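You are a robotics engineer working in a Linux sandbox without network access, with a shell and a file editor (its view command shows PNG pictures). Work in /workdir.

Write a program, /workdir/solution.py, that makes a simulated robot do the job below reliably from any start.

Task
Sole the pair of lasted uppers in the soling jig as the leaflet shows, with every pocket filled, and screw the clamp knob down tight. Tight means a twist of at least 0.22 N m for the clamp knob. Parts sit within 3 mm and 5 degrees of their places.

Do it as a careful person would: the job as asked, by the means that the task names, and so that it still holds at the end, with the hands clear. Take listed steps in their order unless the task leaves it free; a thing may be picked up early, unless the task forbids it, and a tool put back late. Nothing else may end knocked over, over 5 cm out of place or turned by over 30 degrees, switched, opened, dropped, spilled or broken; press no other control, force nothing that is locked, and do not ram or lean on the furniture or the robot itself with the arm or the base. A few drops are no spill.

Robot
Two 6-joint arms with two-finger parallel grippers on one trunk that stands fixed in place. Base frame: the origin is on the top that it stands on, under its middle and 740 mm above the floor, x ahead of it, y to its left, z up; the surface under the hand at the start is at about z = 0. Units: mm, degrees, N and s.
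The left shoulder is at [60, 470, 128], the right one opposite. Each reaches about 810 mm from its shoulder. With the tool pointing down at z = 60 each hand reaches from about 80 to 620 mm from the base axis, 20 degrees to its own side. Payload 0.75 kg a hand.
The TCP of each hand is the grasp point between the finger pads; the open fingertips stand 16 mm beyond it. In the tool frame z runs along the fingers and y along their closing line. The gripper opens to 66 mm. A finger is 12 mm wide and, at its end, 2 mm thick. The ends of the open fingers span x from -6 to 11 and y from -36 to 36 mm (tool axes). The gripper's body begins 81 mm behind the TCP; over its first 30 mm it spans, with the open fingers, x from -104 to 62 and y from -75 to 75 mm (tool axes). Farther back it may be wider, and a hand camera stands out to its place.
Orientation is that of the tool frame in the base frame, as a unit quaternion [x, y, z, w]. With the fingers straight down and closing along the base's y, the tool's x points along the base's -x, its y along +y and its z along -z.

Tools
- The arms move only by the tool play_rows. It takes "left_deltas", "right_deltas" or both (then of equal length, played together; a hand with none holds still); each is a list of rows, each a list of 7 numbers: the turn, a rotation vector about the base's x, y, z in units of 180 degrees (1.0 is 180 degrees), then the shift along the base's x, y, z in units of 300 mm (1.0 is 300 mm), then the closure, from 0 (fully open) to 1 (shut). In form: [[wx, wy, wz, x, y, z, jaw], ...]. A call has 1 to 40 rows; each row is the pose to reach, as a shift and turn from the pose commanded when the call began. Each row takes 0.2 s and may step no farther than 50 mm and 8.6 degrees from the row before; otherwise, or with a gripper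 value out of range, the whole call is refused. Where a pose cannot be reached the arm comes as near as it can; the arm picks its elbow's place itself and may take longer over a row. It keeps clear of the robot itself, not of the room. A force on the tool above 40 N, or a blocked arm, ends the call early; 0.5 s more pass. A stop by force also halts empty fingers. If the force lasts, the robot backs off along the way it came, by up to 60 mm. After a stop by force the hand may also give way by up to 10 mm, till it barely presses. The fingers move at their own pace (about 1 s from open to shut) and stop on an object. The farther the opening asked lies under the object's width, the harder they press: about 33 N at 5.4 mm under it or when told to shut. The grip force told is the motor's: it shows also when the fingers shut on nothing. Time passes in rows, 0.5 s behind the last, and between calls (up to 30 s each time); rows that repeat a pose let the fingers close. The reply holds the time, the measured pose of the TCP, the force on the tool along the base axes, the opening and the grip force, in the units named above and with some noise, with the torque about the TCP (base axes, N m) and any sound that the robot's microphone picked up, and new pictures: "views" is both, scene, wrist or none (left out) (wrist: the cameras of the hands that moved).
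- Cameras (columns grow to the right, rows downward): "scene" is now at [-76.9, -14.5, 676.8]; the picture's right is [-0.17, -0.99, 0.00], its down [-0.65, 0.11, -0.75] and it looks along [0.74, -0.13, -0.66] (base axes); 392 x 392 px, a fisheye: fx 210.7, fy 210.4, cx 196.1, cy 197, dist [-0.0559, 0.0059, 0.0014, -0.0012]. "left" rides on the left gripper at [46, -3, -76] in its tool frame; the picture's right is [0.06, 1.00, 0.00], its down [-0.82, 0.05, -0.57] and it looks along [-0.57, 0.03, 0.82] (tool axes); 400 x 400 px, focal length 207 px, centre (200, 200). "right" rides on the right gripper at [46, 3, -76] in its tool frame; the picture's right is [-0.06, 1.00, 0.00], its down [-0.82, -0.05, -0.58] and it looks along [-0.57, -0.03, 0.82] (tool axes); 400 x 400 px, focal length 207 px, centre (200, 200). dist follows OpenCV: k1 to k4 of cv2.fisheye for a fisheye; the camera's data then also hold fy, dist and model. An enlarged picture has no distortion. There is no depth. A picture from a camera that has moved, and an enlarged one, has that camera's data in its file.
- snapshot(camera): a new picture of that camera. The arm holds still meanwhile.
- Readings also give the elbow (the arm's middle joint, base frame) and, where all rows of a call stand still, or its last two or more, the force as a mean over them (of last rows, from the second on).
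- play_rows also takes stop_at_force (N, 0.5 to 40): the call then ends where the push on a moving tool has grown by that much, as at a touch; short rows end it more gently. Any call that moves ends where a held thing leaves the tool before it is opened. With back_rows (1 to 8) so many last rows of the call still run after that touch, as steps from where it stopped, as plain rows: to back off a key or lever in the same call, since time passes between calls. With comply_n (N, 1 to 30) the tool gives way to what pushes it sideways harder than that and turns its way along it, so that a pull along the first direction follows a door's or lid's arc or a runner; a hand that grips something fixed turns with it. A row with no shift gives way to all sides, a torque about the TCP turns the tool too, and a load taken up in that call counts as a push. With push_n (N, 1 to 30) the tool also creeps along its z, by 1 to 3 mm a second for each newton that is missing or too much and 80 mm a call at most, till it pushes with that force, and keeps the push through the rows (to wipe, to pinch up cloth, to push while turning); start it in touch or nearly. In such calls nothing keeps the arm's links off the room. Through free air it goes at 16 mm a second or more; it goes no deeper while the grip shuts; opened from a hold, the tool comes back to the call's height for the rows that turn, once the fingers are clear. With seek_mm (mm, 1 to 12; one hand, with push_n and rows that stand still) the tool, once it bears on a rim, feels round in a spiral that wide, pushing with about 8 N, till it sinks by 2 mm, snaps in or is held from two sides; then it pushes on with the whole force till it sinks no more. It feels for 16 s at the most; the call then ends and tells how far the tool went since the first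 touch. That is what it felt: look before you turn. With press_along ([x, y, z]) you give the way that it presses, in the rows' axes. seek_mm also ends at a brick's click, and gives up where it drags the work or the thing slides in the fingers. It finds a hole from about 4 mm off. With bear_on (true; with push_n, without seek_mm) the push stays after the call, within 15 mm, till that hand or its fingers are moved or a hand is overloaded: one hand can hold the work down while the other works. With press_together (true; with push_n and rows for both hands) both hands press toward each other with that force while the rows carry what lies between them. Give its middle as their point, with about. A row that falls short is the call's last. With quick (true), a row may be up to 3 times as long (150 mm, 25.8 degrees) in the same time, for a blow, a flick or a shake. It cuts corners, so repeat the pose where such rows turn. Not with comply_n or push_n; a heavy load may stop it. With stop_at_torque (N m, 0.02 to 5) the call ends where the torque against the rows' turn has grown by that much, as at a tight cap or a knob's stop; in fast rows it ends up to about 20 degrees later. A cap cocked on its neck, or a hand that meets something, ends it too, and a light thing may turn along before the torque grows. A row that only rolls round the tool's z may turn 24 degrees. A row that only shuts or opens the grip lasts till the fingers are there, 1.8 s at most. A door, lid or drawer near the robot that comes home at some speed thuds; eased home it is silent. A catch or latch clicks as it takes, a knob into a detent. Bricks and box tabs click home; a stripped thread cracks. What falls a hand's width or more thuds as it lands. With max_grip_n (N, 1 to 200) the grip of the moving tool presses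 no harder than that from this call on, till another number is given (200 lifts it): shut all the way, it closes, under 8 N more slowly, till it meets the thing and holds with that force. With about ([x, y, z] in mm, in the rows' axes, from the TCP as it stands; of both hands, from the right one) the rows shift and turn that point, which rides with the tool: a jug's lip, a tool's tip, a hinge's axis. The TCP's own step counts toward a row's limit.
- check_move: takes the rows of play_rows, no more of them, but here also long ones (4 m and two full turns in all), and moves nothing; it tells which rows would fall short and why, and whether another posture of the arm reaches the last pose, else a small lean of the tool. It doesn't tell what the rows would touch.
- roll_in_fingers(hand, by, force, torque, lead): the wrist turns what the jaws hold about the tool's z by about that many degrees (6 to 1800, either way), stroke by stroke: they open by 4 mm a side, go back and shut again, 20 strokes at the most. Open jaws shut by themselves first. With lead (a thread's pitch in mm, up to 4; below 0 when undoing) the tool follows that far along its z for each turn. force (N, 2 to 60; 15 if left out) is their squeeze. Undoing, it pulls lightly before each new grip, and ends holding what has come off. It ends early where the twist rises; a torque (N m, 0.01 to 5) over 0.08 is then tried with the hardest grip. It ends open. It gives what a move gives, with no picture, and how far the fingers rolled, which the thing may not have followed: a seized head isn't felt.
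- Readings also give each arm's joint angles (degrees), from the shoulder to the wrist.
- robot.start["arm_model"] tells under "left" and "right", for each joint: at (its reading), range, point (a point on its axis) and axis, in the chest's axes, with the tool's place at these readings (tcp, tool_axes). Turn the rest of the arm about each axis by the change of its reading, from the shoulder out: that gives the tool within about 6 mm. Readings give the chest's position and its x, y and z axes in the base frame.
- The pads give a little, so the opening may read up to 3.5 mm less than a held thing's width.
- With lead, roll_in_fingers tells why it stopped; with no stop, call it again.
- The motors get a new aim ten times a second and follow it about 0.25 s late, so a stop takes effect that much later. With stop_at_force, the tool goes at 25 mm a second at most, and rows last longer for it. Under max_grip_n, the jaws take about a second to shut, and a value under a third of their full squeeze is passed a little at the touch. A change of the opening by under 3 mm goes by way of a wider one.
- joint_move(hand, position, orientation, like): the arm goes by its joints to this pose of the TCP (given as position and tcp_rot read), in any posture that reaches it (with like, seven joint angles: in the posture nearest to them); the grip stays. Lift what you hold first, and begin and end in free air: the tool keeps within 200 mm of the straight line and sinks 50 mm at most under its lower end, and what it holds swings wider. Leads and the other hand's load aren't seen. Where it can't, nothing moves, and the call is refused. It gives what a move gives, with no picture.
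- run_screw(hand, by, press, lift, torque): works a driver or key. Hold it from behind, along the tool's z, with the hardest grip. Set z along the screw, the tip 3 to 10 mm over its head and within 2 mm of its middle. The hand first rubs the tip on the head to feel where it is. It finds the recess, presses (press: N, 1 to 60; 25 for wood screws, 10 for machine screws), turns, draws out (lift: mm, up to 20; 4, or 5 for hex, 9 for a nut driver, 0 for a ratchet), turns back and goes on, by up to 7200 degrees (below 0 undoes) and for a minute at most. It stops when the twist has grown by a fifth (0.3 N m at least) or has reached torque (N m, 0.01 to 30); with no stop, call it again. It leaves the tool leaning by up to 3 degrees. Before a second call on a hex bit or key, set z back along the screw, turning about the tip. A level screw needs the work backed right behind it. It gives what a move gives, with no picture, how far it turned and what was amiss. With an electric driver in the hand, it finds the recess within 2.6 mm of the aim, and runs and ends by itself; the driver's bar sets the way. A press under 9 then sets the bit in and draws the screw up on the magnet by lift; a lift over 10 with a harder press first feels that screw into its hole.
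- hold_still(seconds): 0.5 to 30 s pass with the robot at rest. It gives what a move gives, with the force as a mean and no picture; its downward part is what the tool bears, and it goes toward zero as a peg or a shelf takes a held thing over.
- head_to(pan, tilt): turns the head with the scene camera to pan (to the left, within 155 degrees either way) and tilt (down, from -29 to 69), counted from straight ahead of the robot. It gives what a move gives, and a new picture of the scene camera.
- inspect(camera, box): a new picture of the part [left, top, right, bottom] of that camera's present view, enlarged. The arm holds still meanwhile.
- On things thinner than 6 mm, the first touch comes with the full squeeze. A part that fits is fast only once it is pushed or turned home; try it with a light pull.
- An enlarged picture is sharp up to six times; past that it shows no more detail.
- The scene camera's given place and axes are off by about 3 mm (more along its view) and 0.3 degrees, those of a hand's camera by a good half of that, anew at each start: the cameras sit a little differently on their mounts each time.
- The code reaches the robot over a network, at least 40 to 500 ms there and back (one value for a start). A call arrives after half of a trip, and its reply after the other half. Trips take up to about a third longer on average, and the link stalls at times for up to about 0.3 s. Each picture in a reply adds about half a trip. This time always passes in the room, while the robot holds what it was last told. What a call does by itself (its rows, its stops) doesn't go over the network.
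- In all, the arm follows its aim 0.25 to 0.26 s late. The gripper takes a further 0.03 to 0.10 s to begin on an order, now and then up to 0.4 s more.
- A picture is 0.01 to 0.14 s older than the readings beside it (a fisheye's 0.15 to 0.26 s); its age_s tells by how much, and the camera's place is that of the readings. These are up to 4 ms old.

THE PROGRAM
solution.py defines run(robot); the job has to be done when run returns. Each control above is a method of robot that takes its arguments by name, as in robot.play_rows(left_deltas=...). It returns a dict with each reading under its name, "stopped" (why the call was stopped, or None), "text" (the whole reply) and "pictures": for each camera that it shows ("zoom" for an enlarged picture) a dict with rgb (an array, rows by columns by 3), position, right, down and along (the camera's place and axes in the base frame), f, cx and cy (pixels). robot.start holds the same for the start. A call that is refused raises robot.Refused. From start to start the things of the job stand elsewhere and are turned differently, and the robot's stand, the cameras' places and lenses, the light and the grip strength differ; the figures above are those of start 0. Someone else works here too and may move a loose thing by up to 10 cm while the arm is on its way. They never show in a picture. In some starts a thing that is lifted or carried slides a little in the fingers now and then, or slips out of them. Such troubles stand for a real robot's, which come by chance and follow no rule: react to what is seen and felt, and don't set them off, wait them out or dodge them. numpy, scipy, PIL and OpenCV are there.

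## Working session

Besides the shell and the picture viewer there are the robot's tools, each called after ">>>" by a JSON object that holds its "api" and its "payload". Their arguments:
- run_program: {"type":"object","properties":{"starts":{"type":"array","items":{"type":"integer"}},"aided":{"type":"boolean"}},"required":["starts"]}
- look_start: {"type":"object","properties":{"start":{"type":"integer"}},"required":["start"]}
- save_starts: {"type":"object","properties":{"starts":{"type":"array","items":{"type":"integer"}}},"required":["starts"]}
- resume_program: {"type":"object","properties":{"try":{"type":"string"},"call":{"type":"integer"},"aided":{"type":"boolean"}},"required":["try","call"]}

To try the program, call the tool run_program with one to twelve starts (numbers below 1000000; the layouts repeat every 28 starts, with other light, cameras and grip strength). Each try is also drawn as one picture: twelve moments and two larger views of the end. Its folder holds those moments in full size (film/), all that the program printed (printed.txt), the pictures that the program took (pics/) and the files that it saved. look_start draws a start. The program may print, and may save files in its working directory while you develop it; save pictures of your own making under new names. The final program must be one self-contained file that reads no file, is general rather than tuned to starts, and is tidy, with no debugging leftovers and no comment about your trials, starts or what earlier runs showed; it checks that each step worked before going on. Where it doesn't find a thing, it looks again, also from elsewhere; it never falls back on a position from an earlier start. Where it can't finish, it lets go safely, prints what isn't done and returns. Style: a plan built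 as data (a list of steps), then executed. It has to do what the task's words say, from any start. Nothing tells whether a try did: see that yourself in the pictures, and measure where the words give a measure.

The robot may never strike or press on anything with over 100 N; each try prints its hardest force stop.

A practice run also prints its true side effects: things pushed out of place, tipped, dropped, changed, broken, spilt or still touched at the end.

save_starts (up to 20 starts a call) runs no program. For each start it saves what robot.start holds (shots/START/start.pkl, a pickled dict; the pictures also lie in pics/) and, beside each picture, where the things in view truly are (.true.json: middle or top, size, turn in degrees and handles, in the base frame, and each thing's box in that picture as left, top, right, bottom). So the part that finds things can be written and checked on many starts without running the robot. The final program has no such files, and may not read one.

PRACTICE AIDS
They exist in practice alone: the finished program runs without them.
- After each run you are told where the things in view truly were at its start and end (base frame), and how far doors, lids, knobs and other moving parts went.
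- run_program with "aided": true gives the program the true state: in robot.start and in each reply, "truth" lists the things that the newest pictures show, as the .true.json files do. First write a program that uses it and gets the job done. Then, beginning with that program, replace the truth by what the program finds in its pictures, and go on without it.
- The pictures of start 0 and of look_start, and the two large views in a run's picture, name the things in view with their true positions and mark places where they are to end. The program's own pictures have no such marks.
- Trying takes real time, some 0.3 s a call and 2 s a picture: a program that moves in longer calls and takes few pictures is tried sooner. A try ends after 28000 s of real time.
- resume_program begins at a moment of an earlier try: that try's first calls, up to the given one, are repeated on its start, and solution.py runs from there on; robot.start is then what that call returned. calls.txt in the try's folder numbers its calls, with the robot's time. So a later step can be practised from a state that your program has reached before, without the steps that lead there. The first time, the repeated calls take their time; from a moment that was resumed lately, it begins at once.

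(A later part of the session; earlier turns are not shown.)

View /tmp/m.png

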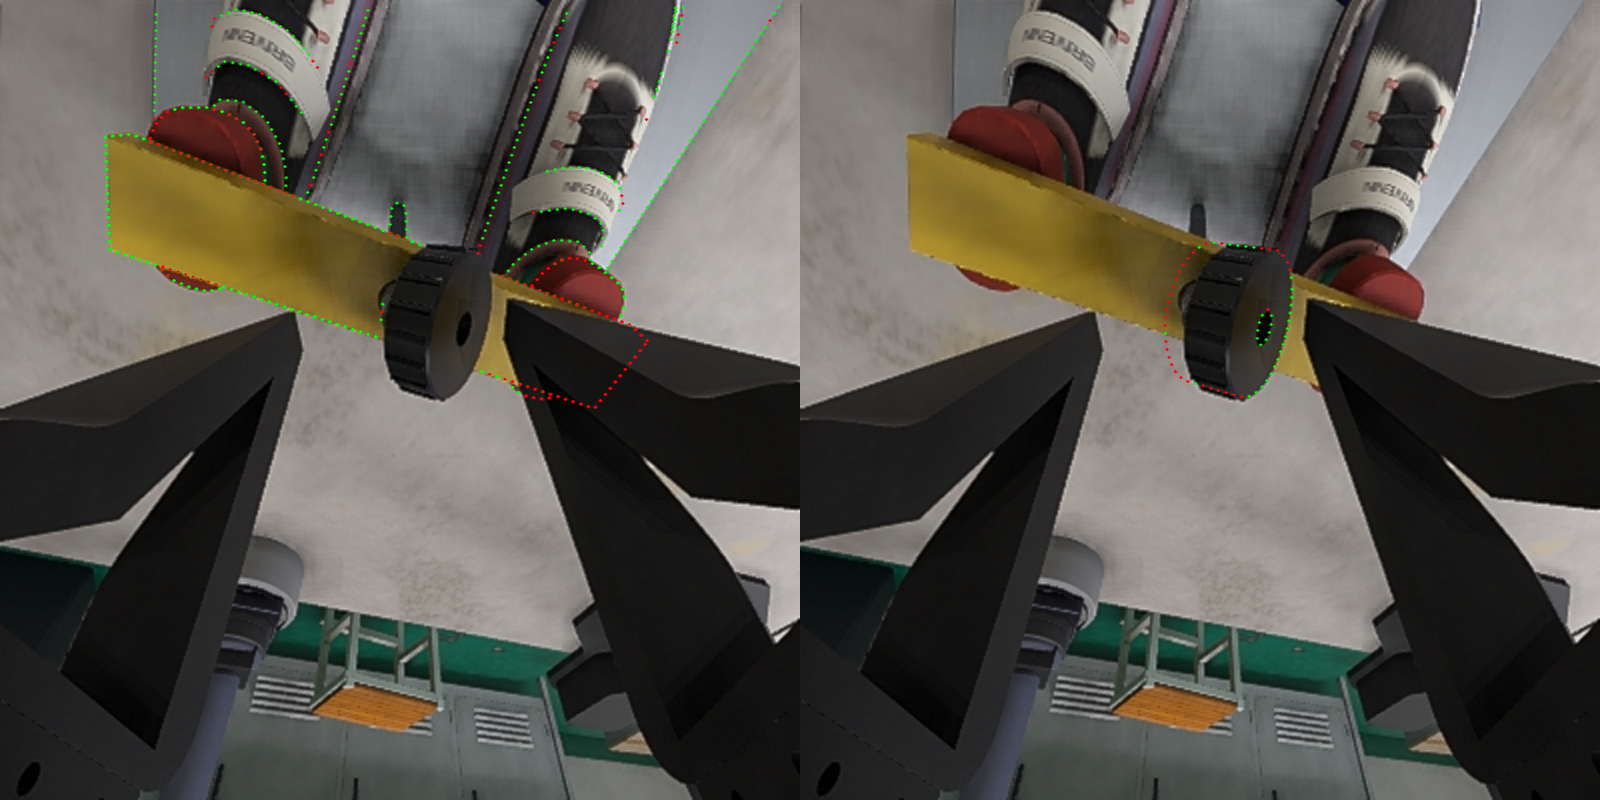

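```bash
cd /workdir && ls && cmp solution.py solution_052.txt && wc -l src/* && cat src/g_job.py
```

```text
L.py
R.py
S.py
_e1.py
a.py
armobs.pkl
dev.py
ed.py
explib.py
jigobs.pkl
jigobs2.pkl
kin.py
knob_cases.pkl
lay
m_arm.py
m_bel.py
m_blk.py
m_c.py
m_c2.py
m_cams.py
m_cap.py
m_chk.py
m_chk2.py
m_chk3.py
m_drift.py
m_far.py
m_fill.py
m_finger.py
m_flush.py
m_fric.py
m_jig.py
m_jig2.py
m_jig3.py
m_kn3.py
m_kn4.py
m_knob.py
m_knob2.py
m_leaf.py
m_leaf2.py
m_mid.py
m_miss.py
m_mos.py
m_mount.py
m_mount2.py
m_one.py
m_one2.py
m_out.py
m_out2.py
m_own.py
m_pad.py
m_pad2.py
m_pad3.py
m_parts.py
m_plan.py
m_reach.py
m_ref.py
m_rest.py
m_score.py
m_seat.py
m_st.py
m_stiff.py
m_sur.py
m_sur2.py
m_tap.py
m_tilt.py
m_tilt2.py
m_tilt3.py
m_top.py
m_up2.py
m_up3.py
m_upper.py
m_wall.py
m_wall2.py
m_z.py
mk.py
model_bar.pkl
model_cap.pkl
model_knob.pkl
model_light.pkl
model_midsole.pkl
model_outsole.pkl
model_outsole2.pkl
model_outsole3.pkl
model_pad.pkl
model_shank.pkl
model_upper.pkl
model_upper2.pkl
mont.py
pics
runs
shots
solution.py
solution_046.txt
solution_052.txt
src
src_021
src_023
src_028
src_032
src_034
src_038
src_040
src_041
src_045
src_046
src_052
start0
t_cal.py
t_col.py
t_dev.py
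t_fine.py
t_fric.py
t_prec.py
t_sur.py
x_bar.py
x_caught.py
x_chk.py
x_knob.py
x_lag.py
x_model.py
x_near.py
x_pad.py
x_press.py
x_shank.py
x_stage.py
x_sunk.py
x_tap.py
   138 src/a_geo.py
   308 src/b_fit.py
   266 src/c_arm.py
   212 src/d_shapes.py
   308 src/e_scene.py
   161 src/f_plan.py
   580 src/g_job.py
  1973 total


# ---------------------------------------------------------------- the job

# A placing step puts a part of a kind on the base at the seat (in the base's frame), guiding it over the last entry mm.
Step = namedtuple('Step', 'action name side kind base seat entry', defaults=[None] * 5)


def soling_plan():
    def pocket(side, centre):
        return shift(centre[0], centre[1] * SIDES[side], MIDSOLE_BED - POCKET_DEPTH)

    def place(side, name, *details):
        return Step('place', f'{side} {name}', side, *details)

    steps = [Step('prepare', 'finding the things')]
    steps += [place(side, 'outsole', OUTSOLE[side], 'jig', shift(2.6, 62 * sign, PLATE_TOP), 6) for side, sign in SIDES.items()]
    steps += [place(side, 'midsole', MIDSOLE[side], f'{side} outsole', shift(z=OUTSOLE_FLOOR), 6) for side in SIDES]
    steps += [place(side, kind.name, kind, f'{side} midsole', pocket(side, centre), POCKET_DEPTH)
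              for kind, centre in ((SHANK, SHANK_POCKET), (LIGHT, LIGHT_POCKET)) for side in SIDES]
    steps += [place(side, f'{where} pad', PAD, f'{side} midsole', pocket(side, centre), POCKET_DEPTH)
              for side in SIDES for where, centre in zip(('heel', 'outer', 'inner'), ROUND_POCKETS)]
    steps += [place(side, 'upper', UPPER[side], f'{side} midsole', shift(z=MIDSOLE_BED), 6) for side in SIDES]
    steps += [place(side, 'cap', CAP, f'{side} upper', shift(NECK[0], NECK[1] * sign, CAP_SEAT), NECK_TOP - CAP_SEAT)
              for side, sign in SIDES.items()]
    steps += [Step('place', 'press bar', None, BAR, 'jig', flat(STUD_X, 0, BAR_SEAT, 90), STUD_TOP - BAR_SEAT),
              Step('place', 'clamp knob', None, KNOB, 'jig', shift(STUD_X, 0, THREAD_START), STUD_TOP - THREAD_START),
              Step('tighten', 'tightening', base='clamp knob'),
              Step('check_clamp', 'checking the clamp', base='clamp knob'),
              Step('clear_hands', 'clearing the hands')]
    return steps


PLAN = soling_plan()
SEATED = [0.4, 0.4, 0.2, 0.1, 0.1, 0.3]  # how closely a part keeps to its seat
PROBES = (0, 0, -1.5, 1.5, 0), (0, -1.5, 1.5, -2.5, 2.5)  # offsets along the camera's line of sight, where it judges worst
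STROKE, PITCH, TIGHT = 300.0, 1.25, 0.42  # the twist that counts as tight leaves room for the wrist's friction
VANTAGES = ((0, 10, -40), (80, 15, -100), (-60, 22, -60), (-140, 22, -50), (30, 25, -30), (-100, 12, -60), (120, 22, -70),
            (-30, 28, -90), (0, 5, 0), (90, 5, 0), (-90, 5, 0), (180, 5, 0))  # the left hand's yaw, lean and the lean's bearing


def sinks(step):
    """Whether the part goes wholly into a pocket, where the fingertips cannot follow it."""
    return step.entry == step.kind.height


def ideal(name):
    """Where the part of a step belongs, in the jig's frame."""
    step = next((step for step in PLAN if step.name == name), None)
    return ideal(step.base) @ step.seat if step else np.eye(4)


def proud(part, seat):
    """How far the highest point of a part's lower edge stands above its seat."""
    return carry(inv(seat) @ part.pose(), at_height(part.kind.blocks[0][0], 0))[:, 2].max()


def likeness(part, before, after):
    """How alike the near top edge of a held part shows in two pictures; it moves far if the part swings in the fingers."""
    way = unit(inv(part.local())[:2, 0])
    edge = [*(way * ((part.kind.blocks[0][0] @ way).max() - 0.5)), part.kind.height - 0.3]
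    centre = before.pixels(carry(inv(part.parent.mount()) @ part.local(), [edge]))[0] + [0, 2]

    def slopes(view, half):
        grid = np.stack(np.meshgrid(np.arange(-10, 11), np.arange(-half, half + 1)), 2)
        return np.diff(np.log(view.colours(centre + grid) + 10), axis=0)

    return cv2.matchTemplate(slopes(after, 5), slopes(before, 4), cv2.TM_CCOEFF_NORMED).max()


class Job:
    """Carries out the steps of the plan."""

    def __init__(self, robot):
        self.robot, self.belief = robot, Belief()
        self.arms = [Arm(robot, side, self.belief) for side in SIDES]
        self.scene = Scene(robot, self.belief, [step.kind for step in PLAN if step.kind])
        self.placed, self.failed_holds, self.mishaps = {'jig': self.scene.jig}, set(), 0

    # getting about

    def held(self, arm):
        return next((part for part in self.scene.parts if part.known and part.parent is arm), None)

    @staticmethod
    def rest(arm):
        return arm.solve(shift(230, 560 * SIDES[arm.side], 330) @ DOWN)

    def park(self, arm):
        if norm(arm.joints - self.rest(arm)) > 10:
            self.drive(arm, self.rest(arm))

    def drive(self, arm, joints):
        part = self.held(arm)
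        points = hand_points(max(arm.gap, FULL_GAP * (1 - arm.closure)))
        if part:
            points = np.vstack([points, carry(part.local(), part.kind.skin)])
        arm.follow(route(arm, self.scene.ground(part), points, joints))

    @staticmethod
    def rise(arm, height):
        """Go up; after a stop, this also makes the commanded pose known again."""
        stages = [raised(arm, arm.over(arm.pose(), height * share), 0) for share in np.linspace(0.2, 1, 5)]
        arm.follow([joints for joints in stages if joints is not None] or [arm.joints], learn=arm.synced)
        if not arm.synced:
            arm.jump(arm.joints)

    def travel(self, arm, T, gap=None):
        """Go to T, or as near as the arm reaches, with the other arm out of the way; the fingers go to the gap meanwhile."""
        if gap is not None:
            arm.closure = closure_for(gap)
        for other in self.arms:
            if other is not arm:
                self.park(other)
        joints = raised(arm, T, 0)
        if joints is None:
            raise Trouble('the pose is out of reach')
        self.drive(arm, joints)

    # finding things

    def vantages(self, arm, point, distance):
        """Tool poses, with room all round, from which the hand's camera looks at a point in various ways."""
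        sign, ground = SIDES[arm.side], self.scene.ground()
        for yaw, lean, bearing in VANTAGES:
            R = turn('z', sign * bearing) @ turn('y', -lean) @ turn('z', sign * (yaw - bearing)) @ DOWN
            eye = point - distance * carry(R, [-0.2, 0, 0.98])
            T = shift(*(eye - carry(R, arm.mount()[:3, 3]))) @ R
            roomy = ground.room(carry(shift(z=-20) @ T, hand_points(FULL_GAP))) >= 15
            if roomy and arm.slack(arm.solve(T)) >= 0 and not arm.barred(T, FULL_GAP):
                yield T

    def nearest_first(self, point):
        return sorted(self.arms, key=lambda arm: norm(arm.shoulder - point))

    def prepare(self, step):
        scene = self.scene
        for arm in self.arms:
            arm.jump(self.rest(arm))
        views = scene.tiles()
        scene.find_fixtures(views)
        scene.find_parts(views, scene.head_camera, ['head'])
        for arm in self.arms:
            self.calibrate(arm)
        self.search()

    def survey(self):
        """Find the loose parts anew; those that lie elsewhere than before may have fallen, and need a closer look."""
        scene = self.scene
        lying_about = [part for part in scene.loose() if not part.known or part.parent is None]
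        before = [(part.kind, part.middle()) for part in lying_about if part.known and not part.unsure]
        for part in lying_about:
            part.known = False
        scene.find_parts(scene.tiles(), scene.head_camera, ['head'])
        self.search()
        for part in lying_about:
            part.unsure = part.known and (part.middle()[2] > 1 or all(
                norm(part.middle() - middle) > 10 for kind, middle in before if kind is part.kind))

    def search(self):
        """Look with the hands' cameras for the parts that the head does not see."""
        scene = self.scene
        corners = [carry(scene.leaflet.pose(), [110, y, 0]) for y in (-260, 260)]
        others = [np.array([x, y * sign, 0]) for x, y in ((420, 500), (380, 260), (120, 200)) for sign in (-1, 1)]
        for point in corners + [carry(scene.jig.pose(), [0, y, 20]) for y in (-60, 60)] + others:
            if not scene.missing():
                break
            arm = self.nearest_first(point)[0]
            for T in islice(self.vantages(arm, point, 330), 1):
                self.travel(arm, T, FULL_GAP)
                self.find_by_hand(arm)

    def find_by_hand(self, arm):
        self.scene.find_parts([arm.view()], lambda view, values: arm.camera(values), arm.groups)

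    def examine(self, part):
        """Look from several sides at a part that may lie aslant, on something, or otherwise than the head saw it."""
        ground, point = self.scene.ground(part), part.middle()
        part.put(part.pose() if part.parent else ground.resting(part.kind, levelled(part.pose())), free(4, 6))
        for arm, T in islice(((arm, T) for arm in self.nearest_first(point) for T in self.vantages(arm, point, 210)), 3):
            self.travel(arm, T, FULL_GAP)
            try:
                self.observe(arm, [part], search=20)
            except Trouble:
                part.known = False
                self.find_by_hand(arm)
                if not part.known:
                    raise
                part.loosen(free(2, 4))
        in_the_open = ground.room(carry(levelled(part.pose()), part.kind.feet + [0, 0, 0.5])) >= 2
        if in_the_open or part.middle()[2] < 2.5 and tilt_of(part.pose()) < 200 / part.kind.length:
            part.put(levelled(part.pose()), lying(1, 1))
        part.unsure = False

    def calibrate(self, arm):
        """Learn the arm's errors from looks at the jig in various postures."""
        jig, count = self.scene.jig, 0
        for T in self.vantages(arm, carry(jig.pose(), [0, 10 * SIDES[arm.side], 10]), 330):
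            self.travel(arm, T)
            view = arm.view()
            if not count:
                self.fit_mount(arm, view)
            rolls = [{(arm.groups[0], 5): roll} for roll in ((0,) if count else (-5, 0, 5))]
            fit = self.scene.look(arm, view, [jig], 24 if count else 40, rolls, (10, 5, 3, 2), near=0)
            if fit.score[jig] > 0.5:
                self.belief.accept(fit)
                count += 1
            if count == 5:
                break
        if count < 2:
            raise Trouble(f'the {arm.side} hand does not see the jig')

    def fit_mount(self, arm, view):
        """Learn how the camera sits on the hand from the outlines of the fingers."""
        def layout_from(values):
            return [(view, FINGERS[s], inv(arm.mount(values)) @ shift(y=s * arm.gap / 2), True) for s in (-1, 1)]

        offsets = product((-3, 0, 3), (-3, 0, 3), (-8, -4, 0, 4, 8))
        guesses = [{(arm.groups[2], axis): offset for axis, offset in enumerate(xyz)} for xyz in offsets]
        self.belief.accept(self.belief.fit(arm.groups[2:], layout_from, guesses=guesses))

    def observe(self, arm, focus, search=0, least=0.4):
        """Look at these things with the hand's camera and take in what is seen; after mishaps, fainter outlines will do."""
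        view, fits = arm.view(), []
        for reach in sorted({search, 10, 30}):
            fits.append(self.scene.look(arm, view, focus, reach))
            if fits[-1].score[focus[0]] > 0.72:
                break
        fit = max(fits, key=lambda fit: fit.score[focus[0]] - fit.surprise / 100)
        if fit.score[focus[0]] < least * max(0.65, 1 - 0.18 * self.mishaps):
            raise Trouble(f'the {focus[0].kind.name} is not where it should be')
        self.belief.accept(fit)
        return view

    def step_back(self, arm):
        """Move the hand so that its camera sees aslant what lies below the fingers."""
        T, ground = arm.pose(), self.scene.ground()
        back = unit(T[:3, 0] * [1, 1, 0])
        for way, lift in ((60, 0), (60, 25), (35, 0)):
            goal = shift(*(way * back)) @ shift(z=lift) @ T
            if arm.slack(arm.solve(goal)) >= 0 and ground.room(carry(goal, hand_points(FULL_GAP))) >= 8:
                return self.travel(arm, goal, FULL_GAP)

    # picking and placing

    def candidates(self, step):
        """The loose parts that suit a step. One that has fallen on something comes first; else each side keeps to its own."""
        parts = [part for part in self.scene.loose(step.kind) if part.known]
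        if not parts:
            raise Trouble(f'no {step.kind.name} is in sight')
        for part in parts:
            if part.unsure:
                self.examine(part)
        count = sum(other.kind is step.kind and other.side == step.side and other.name not in self.placed for other in PLAN)
        perched = [part for part in parts if part.middle()[2] > 2.5]
        return perched or sorted(parts, key=lambda part: -SIDES.get(step.side, 0) * part.pose()[1, 3])[:count]

    def placings(self, step, holds, ground):
        """The ways in which these holds fit a part on its way into a step's seat."""
        lift = step.entry + 0.6 - step.kind.grips[0].tips if sinks(step) else 0
        return stations(holds, ground, step.kind, shift(z=lift) @ self.placed[step.base].pose() @ step.seat, step.entry + 6)

    def choose(self, step):
        """The part for a step, how to move it, and a spot on the table if it has to be set down on the way."""
        holds = [(arm, grasp) for arm, grasp in product(self.arms, grasps(step.kind)) if (arm, id(grasp)) not in self.failed_holds]
        exact = [(arm, grasp) for arm, grasp in holds if grasp.cost < ROUGH]
        options = []
        for part in self.candidates(step):
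            ground = self.scene.ground(part)
< truncated lines 406-430 >
            arm.go(shift(*0.9 * way + [0, 0, 25]) @ tool, 8, learn=False)

    def pick(self, part, choice):
        arm, grasp, kind = choice.arm, choice.grasp, part.kind

        def goal(height):
            return part.pose() @ shift(z=height) @ turn('z', choice.turn) @ grasp.tool

        room = self.scene.ground(part).room(carry(goal(0), hand_points(grasp.width + 5)))
        above = kind.height + 7 - carry(grasp.tool, hand_points(grasp.width + 12))[:, 2].min()
        self.travel(arm, arm.over(goal(above), 60), grasp.width + 5 + np.clip(room - 1, 0, 7))
        part.loosen(lying(3, 3))
        part.unsure = True
        self.observe(arm, [part], search=20)
        self.failed_holds.add((arm, id(grasp)))
        arm.go(goal(above))
        part.loosen(lying(1, 1))
        self.observe(arm, [part])
        if norm((arm.pose() - goal(above))[:2, 3]) > 1.5:
            arm.come_down(goal(above - 2), 2, 4)
        arm.come_down(goal(0.5), 2.5)
        if (arm.pose() - goal(0.5))[2, 3] > 5:
            raise Trouble(f'the fingers do not get down round the {kind.name}')
        arm.set_gap(0)
        if not grasp.width - 4.5 < arm.gap < grasp.width + 4:
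            raise Trouble(f'the fingers did not close on the {kind.name}')
        found, pivot = inv(arm.pose()) @ part.pose() @ turn('z', choice.turn), grasp.tool @ shift(*FINGERTIP.mean(0))
        miss = untwist(inv(pivot) @ grasp.tool @ found @ pivot) * [1, 0, 1, 0.5, 1, 0]
        about = 0.2 if kind.round else np.clip(kind.length / 60, 0.7, 2)
        part.put(inv(grasp.tool) @ pivot @ twist(miss) @ inv(pivot), [1.2, 0.7, 1.2, about, about, about], arm, pivot)
        part.width, part.unsure = grasp.width, False
        self.failed_holds.clear()
        arm.go(arm.over(arm.pose(), 25), 8)

    def lay_down(self, part, spot):
        """Set a held part on the table, and let go."""
        arm = part.parent
        goal = spot @ inv(part.local())
        self.travel(arm, shift(z=30) @ goal)
        arm.go(shift(z=-min(4, carry(goal, FINGERTIP)[:, 2].min() + 1.5)) @ goal, 4, learn=False)
        arm.set_gap(part.width + 9)
        part.put(spot, lying(2, 2))
        self.rise(arm, 45)

    def insert(self, part, choice, step):
        """Work a held part into its seat, and let go. A part that sinks goes in gently, till the fingertips meet the rim."""
        arm, base, entry = choice.arm, self.placed[step.base], step.entry
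        seat = step.seat @ turn('z', choice.place_turn)

        def goal(height):
            return shift(z=height) @ base.pose() @ seat @ inv(part.local())

        def observe(slide, least=0.4):
            part.loosen(free(slide, 0 if part.kind.round else slide * part.kind.length / 100))
            return self.observe(arm, [part, base], least=least)

        self.travel(arm, goal(entry + 30))
        if base is not self.scene.jig:
            base.loosen(lying(0.3, 0.3))
        observe(1.0)
        astray = (base.pose() @ seat - self.scene.jig.pose() @ ideal(step.name))[:3, 3] * [1, 1, 0]
        lead, views = astray * (0.0 if sinks(step) else -0.5), []  # a large part draws the sole back toward the middle of its play
        print('   astray', astray.round(1))
        for attempt, probe in enumerate(PROBES[self.mishaps % 2]):
            arm.go(goal(entry + 7), 8)
            views.append(observe(0.5))
            stop = entry - carry(inv(part.local()), FINGERTIP)[:, 2].min()
            if sinks(step) and attempt and stop > entry - 0.5:
                raise Trouble(f'the {part.kind.name} sits too deep in the fingers')
            heights = (entry + 2, stop + 0.2, stop - 1.3) if sinks(step) else (entry + 2, entry - 6, -2.5)
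            probe, push, pace = (-0.6, 0, 0.36) if sinks(step) else (probe, 4, 0.8)
            aside = unit(arm.pose()[:3, 0] * [1, 1, 0]) * probe
            arm.wiggle_in(*(shift(*lead + aside) @ goal(height) for height in heights), min(1.6 + 0.2 * attempt, 2.2), push, pace)
            view = observe(0.0, 0.2) if sinks(step) else observe(0.5)
            miss = (part.pose() - base.pose() @ seat)[:3, 3] - aside
            print('   miss', untwist(inv(base.pose() @ seat) @ part.pose()).round(1), 'proud', round(miss[2] - stop if sinks(step) else proud(part, base.pose() @ seat), 1), 'stop', round(stop, 1), arm.force, 'like', round(likeness(part, views[0], view), 2) if sinks(step) else '')
            if not sinks(step):
                if proud(part, base.pose() @ seat) < min(0.52 + 0.06 * attempt, 0.72) * entry and norm((miss + aside)[:2]) < 3:
                    break
            elif likeness(part, views[0], view) < 0.27:
                raise Trouble(f'the {part.kind.name} has swung in the fingers')
            elif miss[2] < min(stop + 1.8, entry - max(2.5 - 0.5 * attempt, 1.5)) and norm(miss[:2]) < 2.2:
                break
            lead -= [*np.clip(0.5 * miss[:2], -1.5, 1.5), 0.8 * (attempt < 4 and norm(miss[:2]) < 1.2)]
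        else:
            raise Trouble(f'the {part.kind.name} does not go into its place')
        arm.set_gap(part.width + 5)
        part.put(seat, [0.6, 0.6, 2.5, 2, 2, 1.5], base)
        part.unsure = True

    def feels_flush(self, part, choice):
        """Press a part down into its pocket with the fingertips, which must then be level with the pocket's rim."""
        arm, base, kind = choice.arm, part.parent, part.kind

        def goal(height):
            return base.pose() @ part.before @ shift(z=kind.height - kind.grips[0].tips + height) @ choice.grasp.tool

        arm.go(goal(14), 6)
        arm.set_gap(1)
        depth = 2.5
        for attempt in range(4):
            arm.wiggle_in(goal(7), goal(2), goal(-depth), 1.0 + 0.4 * attempt, 3)
            height = carry(inv(base.pose() @ part.before) @ arm.pose(), FINGERTIP)[:, 2].min() - kind.height
            print('   touch', round(height, 1), arm.force)
            depth += 1.0 if arm.force[2] > 8 else 3.0
            arm.go(goal(20), 8)
            if -5 < height < 2.0:
                return True
        return False

    def looks_seated(self, part, choice, step):
        arm = choice.arm
        self.rise(arm, 30)
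        self.step_back(arm)
        self.observe(arm, [part], least=0.3)
        print('   rests', self.belief[part.name].round(1), round(proud(part, part.parent.pose() @ part.before), 1))
        return proud(part, part.parent.pose() @ part.before) < max(4.0, 0.3 * step.entry)

    def fetch(self, step):
        """Bring a part to a step's seat, by way of the table if no one grip does it, and check that it is down."""
        part, choice, spot = self.choose(step)
        if spot is not None:
            self.pick(part, choice)
            self.lay_down(part, spot @ turn('z', choice.place_turn))
            part, choice, spot = self.choose(step)
            if spot is not None:
                raise Trouble(f'the {step.kind.name} still lies awkwardly')
        self.pick(part, choice)
        self.insert(part, choice, step)
        if not (self.feels_flush(part, choice) if sinks(step) else self.looks_seated(part, choice, step)):
            raise Trouble(f'the {step.kind.name} is not down in its place')
        return part

    def already_sunk(self, step):
        """The part that sight and touch show to have gone into a step's pocket in a mishap, or None."""
        base, kind = self.placed[step.base], step.kind
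        part = min(self.scene.loose(kind), key=lambda part: (
            (not part.unsure, norm((part.pose() - base.pose() @ step.seat)[:2, 3])) if part.known else (False, 100)))
        holds = [(arm, grasp) for arm, grasp in product(self.arms, grasps(kind)) if grasp.cost < ROUGH]
        for choice in self.placings(step, holds, self.scene.ground(part))[:1]:
            self.travel(choice.arm, shift(z=35) @ choice.tool, choice.grasp.width + 12)
            view = self.observe(choice.arm, [base], least=0.3)
            print('   sunk?', round(view.tint(carry(inv(choice.arm.camera()) @ base.pose() @ step.seat, kind.face), kind.rgb), 2))
            if view.tint(carry(inv(choice.arm.camera()) @ base.pose() @ step.seat, kind.face), kind.rgb) > 0.3:
                part.put(step.seat @ turn('z', choice.turn), SEATED, base)
                part.unsure = True
                if self.feels_flush(part, choice):
                    return part
        return None

    def place(self, step):
        part = (self.already_sunk(step) if self.mishaps and sinks(step) else None) or self.fetch(step)
        part.put(part.before @ twist(self.belief[part.name] * [1, 1, 0, 0, 0, 1]), SEATED, part.parent)
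        part.done, self.placed[step.name] = True, part

    # tightening

    def wrench(self, knob):
        """The arm and the tool's pose, in the knob's frame, from which the last joint has a long stroke about its axis."""
        for lean in range(9):
            for arm in self.nearest_first(knob.middle()):
                way = carry(inv(knob.pose()), arm.shoulder)
                tool = shift(z=11) @ turn('z', np.degrees(np.arctan2(way[1], way[0]))) @ turn('y', lean) @ DOWN @ shift(z=-14)
                if min(arm.slack(arm.solve(shift(z=z) @ knob.pose() @ tool @ turn('z', 90))) for z in (0, 10)) >= 2:
                    roll = arm.solve(knob.pose() @ tool)[5] * arm.sense[5]
                    return arm, tool @ turn('z', -STROKE / 2 - roll)
        raise Trouble('the knob is out of reach')

    def bar_askew(self, arm):
        """By how many degrees the hand's camera sees the bar turned out of its place."""
        bar = self.placed['press bar']
        bar.loosen([0.3, 0.3, 0, 0, 0, 8])
        self.belief.accept(self.scene.look(arm, arm.view(), [bar], guesses=[{(bar.name, 5): yaw} for yaw in range(-21, 22, 7)]))
        print('   bar', round(wrap(yaw_of(bar.local()) - 90, 180), 1), bar.local()[:3, 3].round(1))
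        return wrap(yaw_of(bar.local()) - 90, 180)

    def turn_bar(self, degrees):
        """Take hold of the bar beside the knob, and turn it about the stud."""
        bar = self.placed['press bar']
        choice = next(permitted(stations(product(self.arms, grasps(BAR)), self.scene.ground(bar), BAR, bar.pose())), None)
        if choice:
            arm = choice.arm
            self.travel(arm, shift(z=30) @ choice.tool, choice.grasp.width + 14)
            arm.come_down(shift(z=2) @ choice.tool, 2)
            arm.set_gap(0)
            arm.go(bar.pose() @ turn('z', degrees) @ inv(bar.pose()) @ arm.pose(), 2)
            arm.set_gap(choice.grasp.width + 14)
            self.rise(arm, 40)

    def stroke(self, arm, knob, tool):
        """Grip the knob, turn it as far as the wrist goes, and let go; whether it has got tight."""
        arm.come_down(knob.pose() @ tool, 1.5, 2)
        arm.set_gap(0)
        if not knob.width - 4.5 < arm.gap < knob.width + 2.5 or carry(inv(knob.pose()) @ arm.pose(), FINGERTIP)[:, 2].min() < 3:
            raise Trouble('the fingers did not close well on the knob')
        first, tight = arm.joints[5], False
        try:
            arm.roll(STROKE, 6, stop_at_torque=0.12)
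        except Trouble:
            for _ in range(60):
                if arm.twist > TIGHT or arm.joints[5] * arm.sense[5] > 168 or arm.gap < knob.width - 4.5:
                    break
                arm.roll(3, 1.5)
                print(f'   tw {abs(arm.joints[5] - first):.1f} lag {abs(arm.aim[5] - arm.joints[5]):.1f} {arm.twist:.2f} gap {arm.gap}')
            tight = arm.twist > TIGHT and arm.gap >= knob.width - 4.5
        print('   stroke', round(abs(arm.joints[5] - first)), round(arm.twist, 2), (arm.pose()[:3, 3] - knob.pose()[:3, 3]).round(1), knob.pose()[2, 3].round(1))
        knob.before = shift(z=-PITCH * abs(arm.joints[5] - first) / 360) @ knob.before
        arm.set_gap(knob.width + 12)
        if not arm.synced:
            self.rise(arm, 30)
        return tight

    def tighten(self, step):
        knob = self.placed[step.base]
        arm, tool = self.wrench(knob)
        print('  wrench', arm.side, np.degrees(np.arccos(-tool[2, 2])))
        self.travel(arm, shift(z=22) @ knob.pose() @ tool, knob.width + 12)
        for _ in range(14):
            knob.loosen([0, 0, 0.25, 0, 0, 0])
            self.observe(arm, [knob], least=0.3)
            askew = self.bar_askew(arm)
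            if abs(askew) > 3.5:
                self.turn_bar(-askew)
                raise Trouble('the bar had turned')
            if self.stroke(arm, knob, tool):
                return
            arm.follow(between(arm, arm.joints, arm.solve(shift(z=9) @ knob.pose() @ tool)), learn=False)
            self.belief.loosen(arm.groups[1], lying(1, 0))  # a stroke may shift the joints within their play
        raise Trouble('the knob does not get tight')

    def check_clamp(self, step):
        knob = self.placed[step.base]
        arm, tool = self.wrench(knob)
        self.travel(arm, shift(z=30) @ knob.pose() @ tool, FULL_GAP)
        self.step_back(arm)
        knob.loosen([0, 0, 2, 0, 0, 0])
        self.observe(arm, [knob], least=0.3)
        print('   tight', knob.pose()[2, 3].round(1))
        if knob.local()[2, 3] > BAR_SEAT + BAR.height + 5.5 or abs(self.bar_askew(arm)) > 5:
            raise Trouble('the knob and the bar do not sit right')

    # when something goes wrong

    def empty_hand(self, arm):
        """Get a hand empty and up in free air, from whatever state."""
        part = self.held(arm)
        if part and arm.gap < part.width - 5:
            part.known, part = False, None
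        if not part and arm.closure == 1:
            arm.set_gap(arm.gap + 8)
        if arm.pose()[2, 3] < 200 or not arm.synced:
            self.rise(arm, 45)
        if part:
            ground, points = self.scene.ground(part), hand_points(part.width + 9)
            spots = [spot @ turn('z', t) for spot in free_spots(ground, part.kind, (220, 0.5 * arm.shoulder[1])) for t in part.kind.turns]
            self.lay_down(part, min(spots, key=lambda spot: station_cost(arm, ground, points, spot @ inv(part.local()), 30)))

    def clear_hands(self, step=None):
        for arm in self.arms:
            self.empty_hand(arm)
        for arm in self.arms:
            self.park(arm)

    def carry_out(self, step):
        """Do a step; after a mishap, take stock and begin it again."""
        for mishaps in range(8):
            self.mishaps = mishaps
            try:
                if mishaps and self.scene.leaflet.known:
                    self.clear_hands()
                    self.survey()
                getattr(self, step.action)(step)
                return True
            except (Trouble, ValueError, self.robot.Refused) as trouble:
                print(f'{step.name}: {trouble}')
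        return False


def run(robot):
    job = Job(robot)
    for number, step in enumerate(PLAN):
        if not job.carry_out(step):
            print('Not done:', ', '.join(step.name for step in PLAN[number:-1]))
            if job.scene.leaflet.known:
                job.carry_out(PLAN[-1])
            return
```

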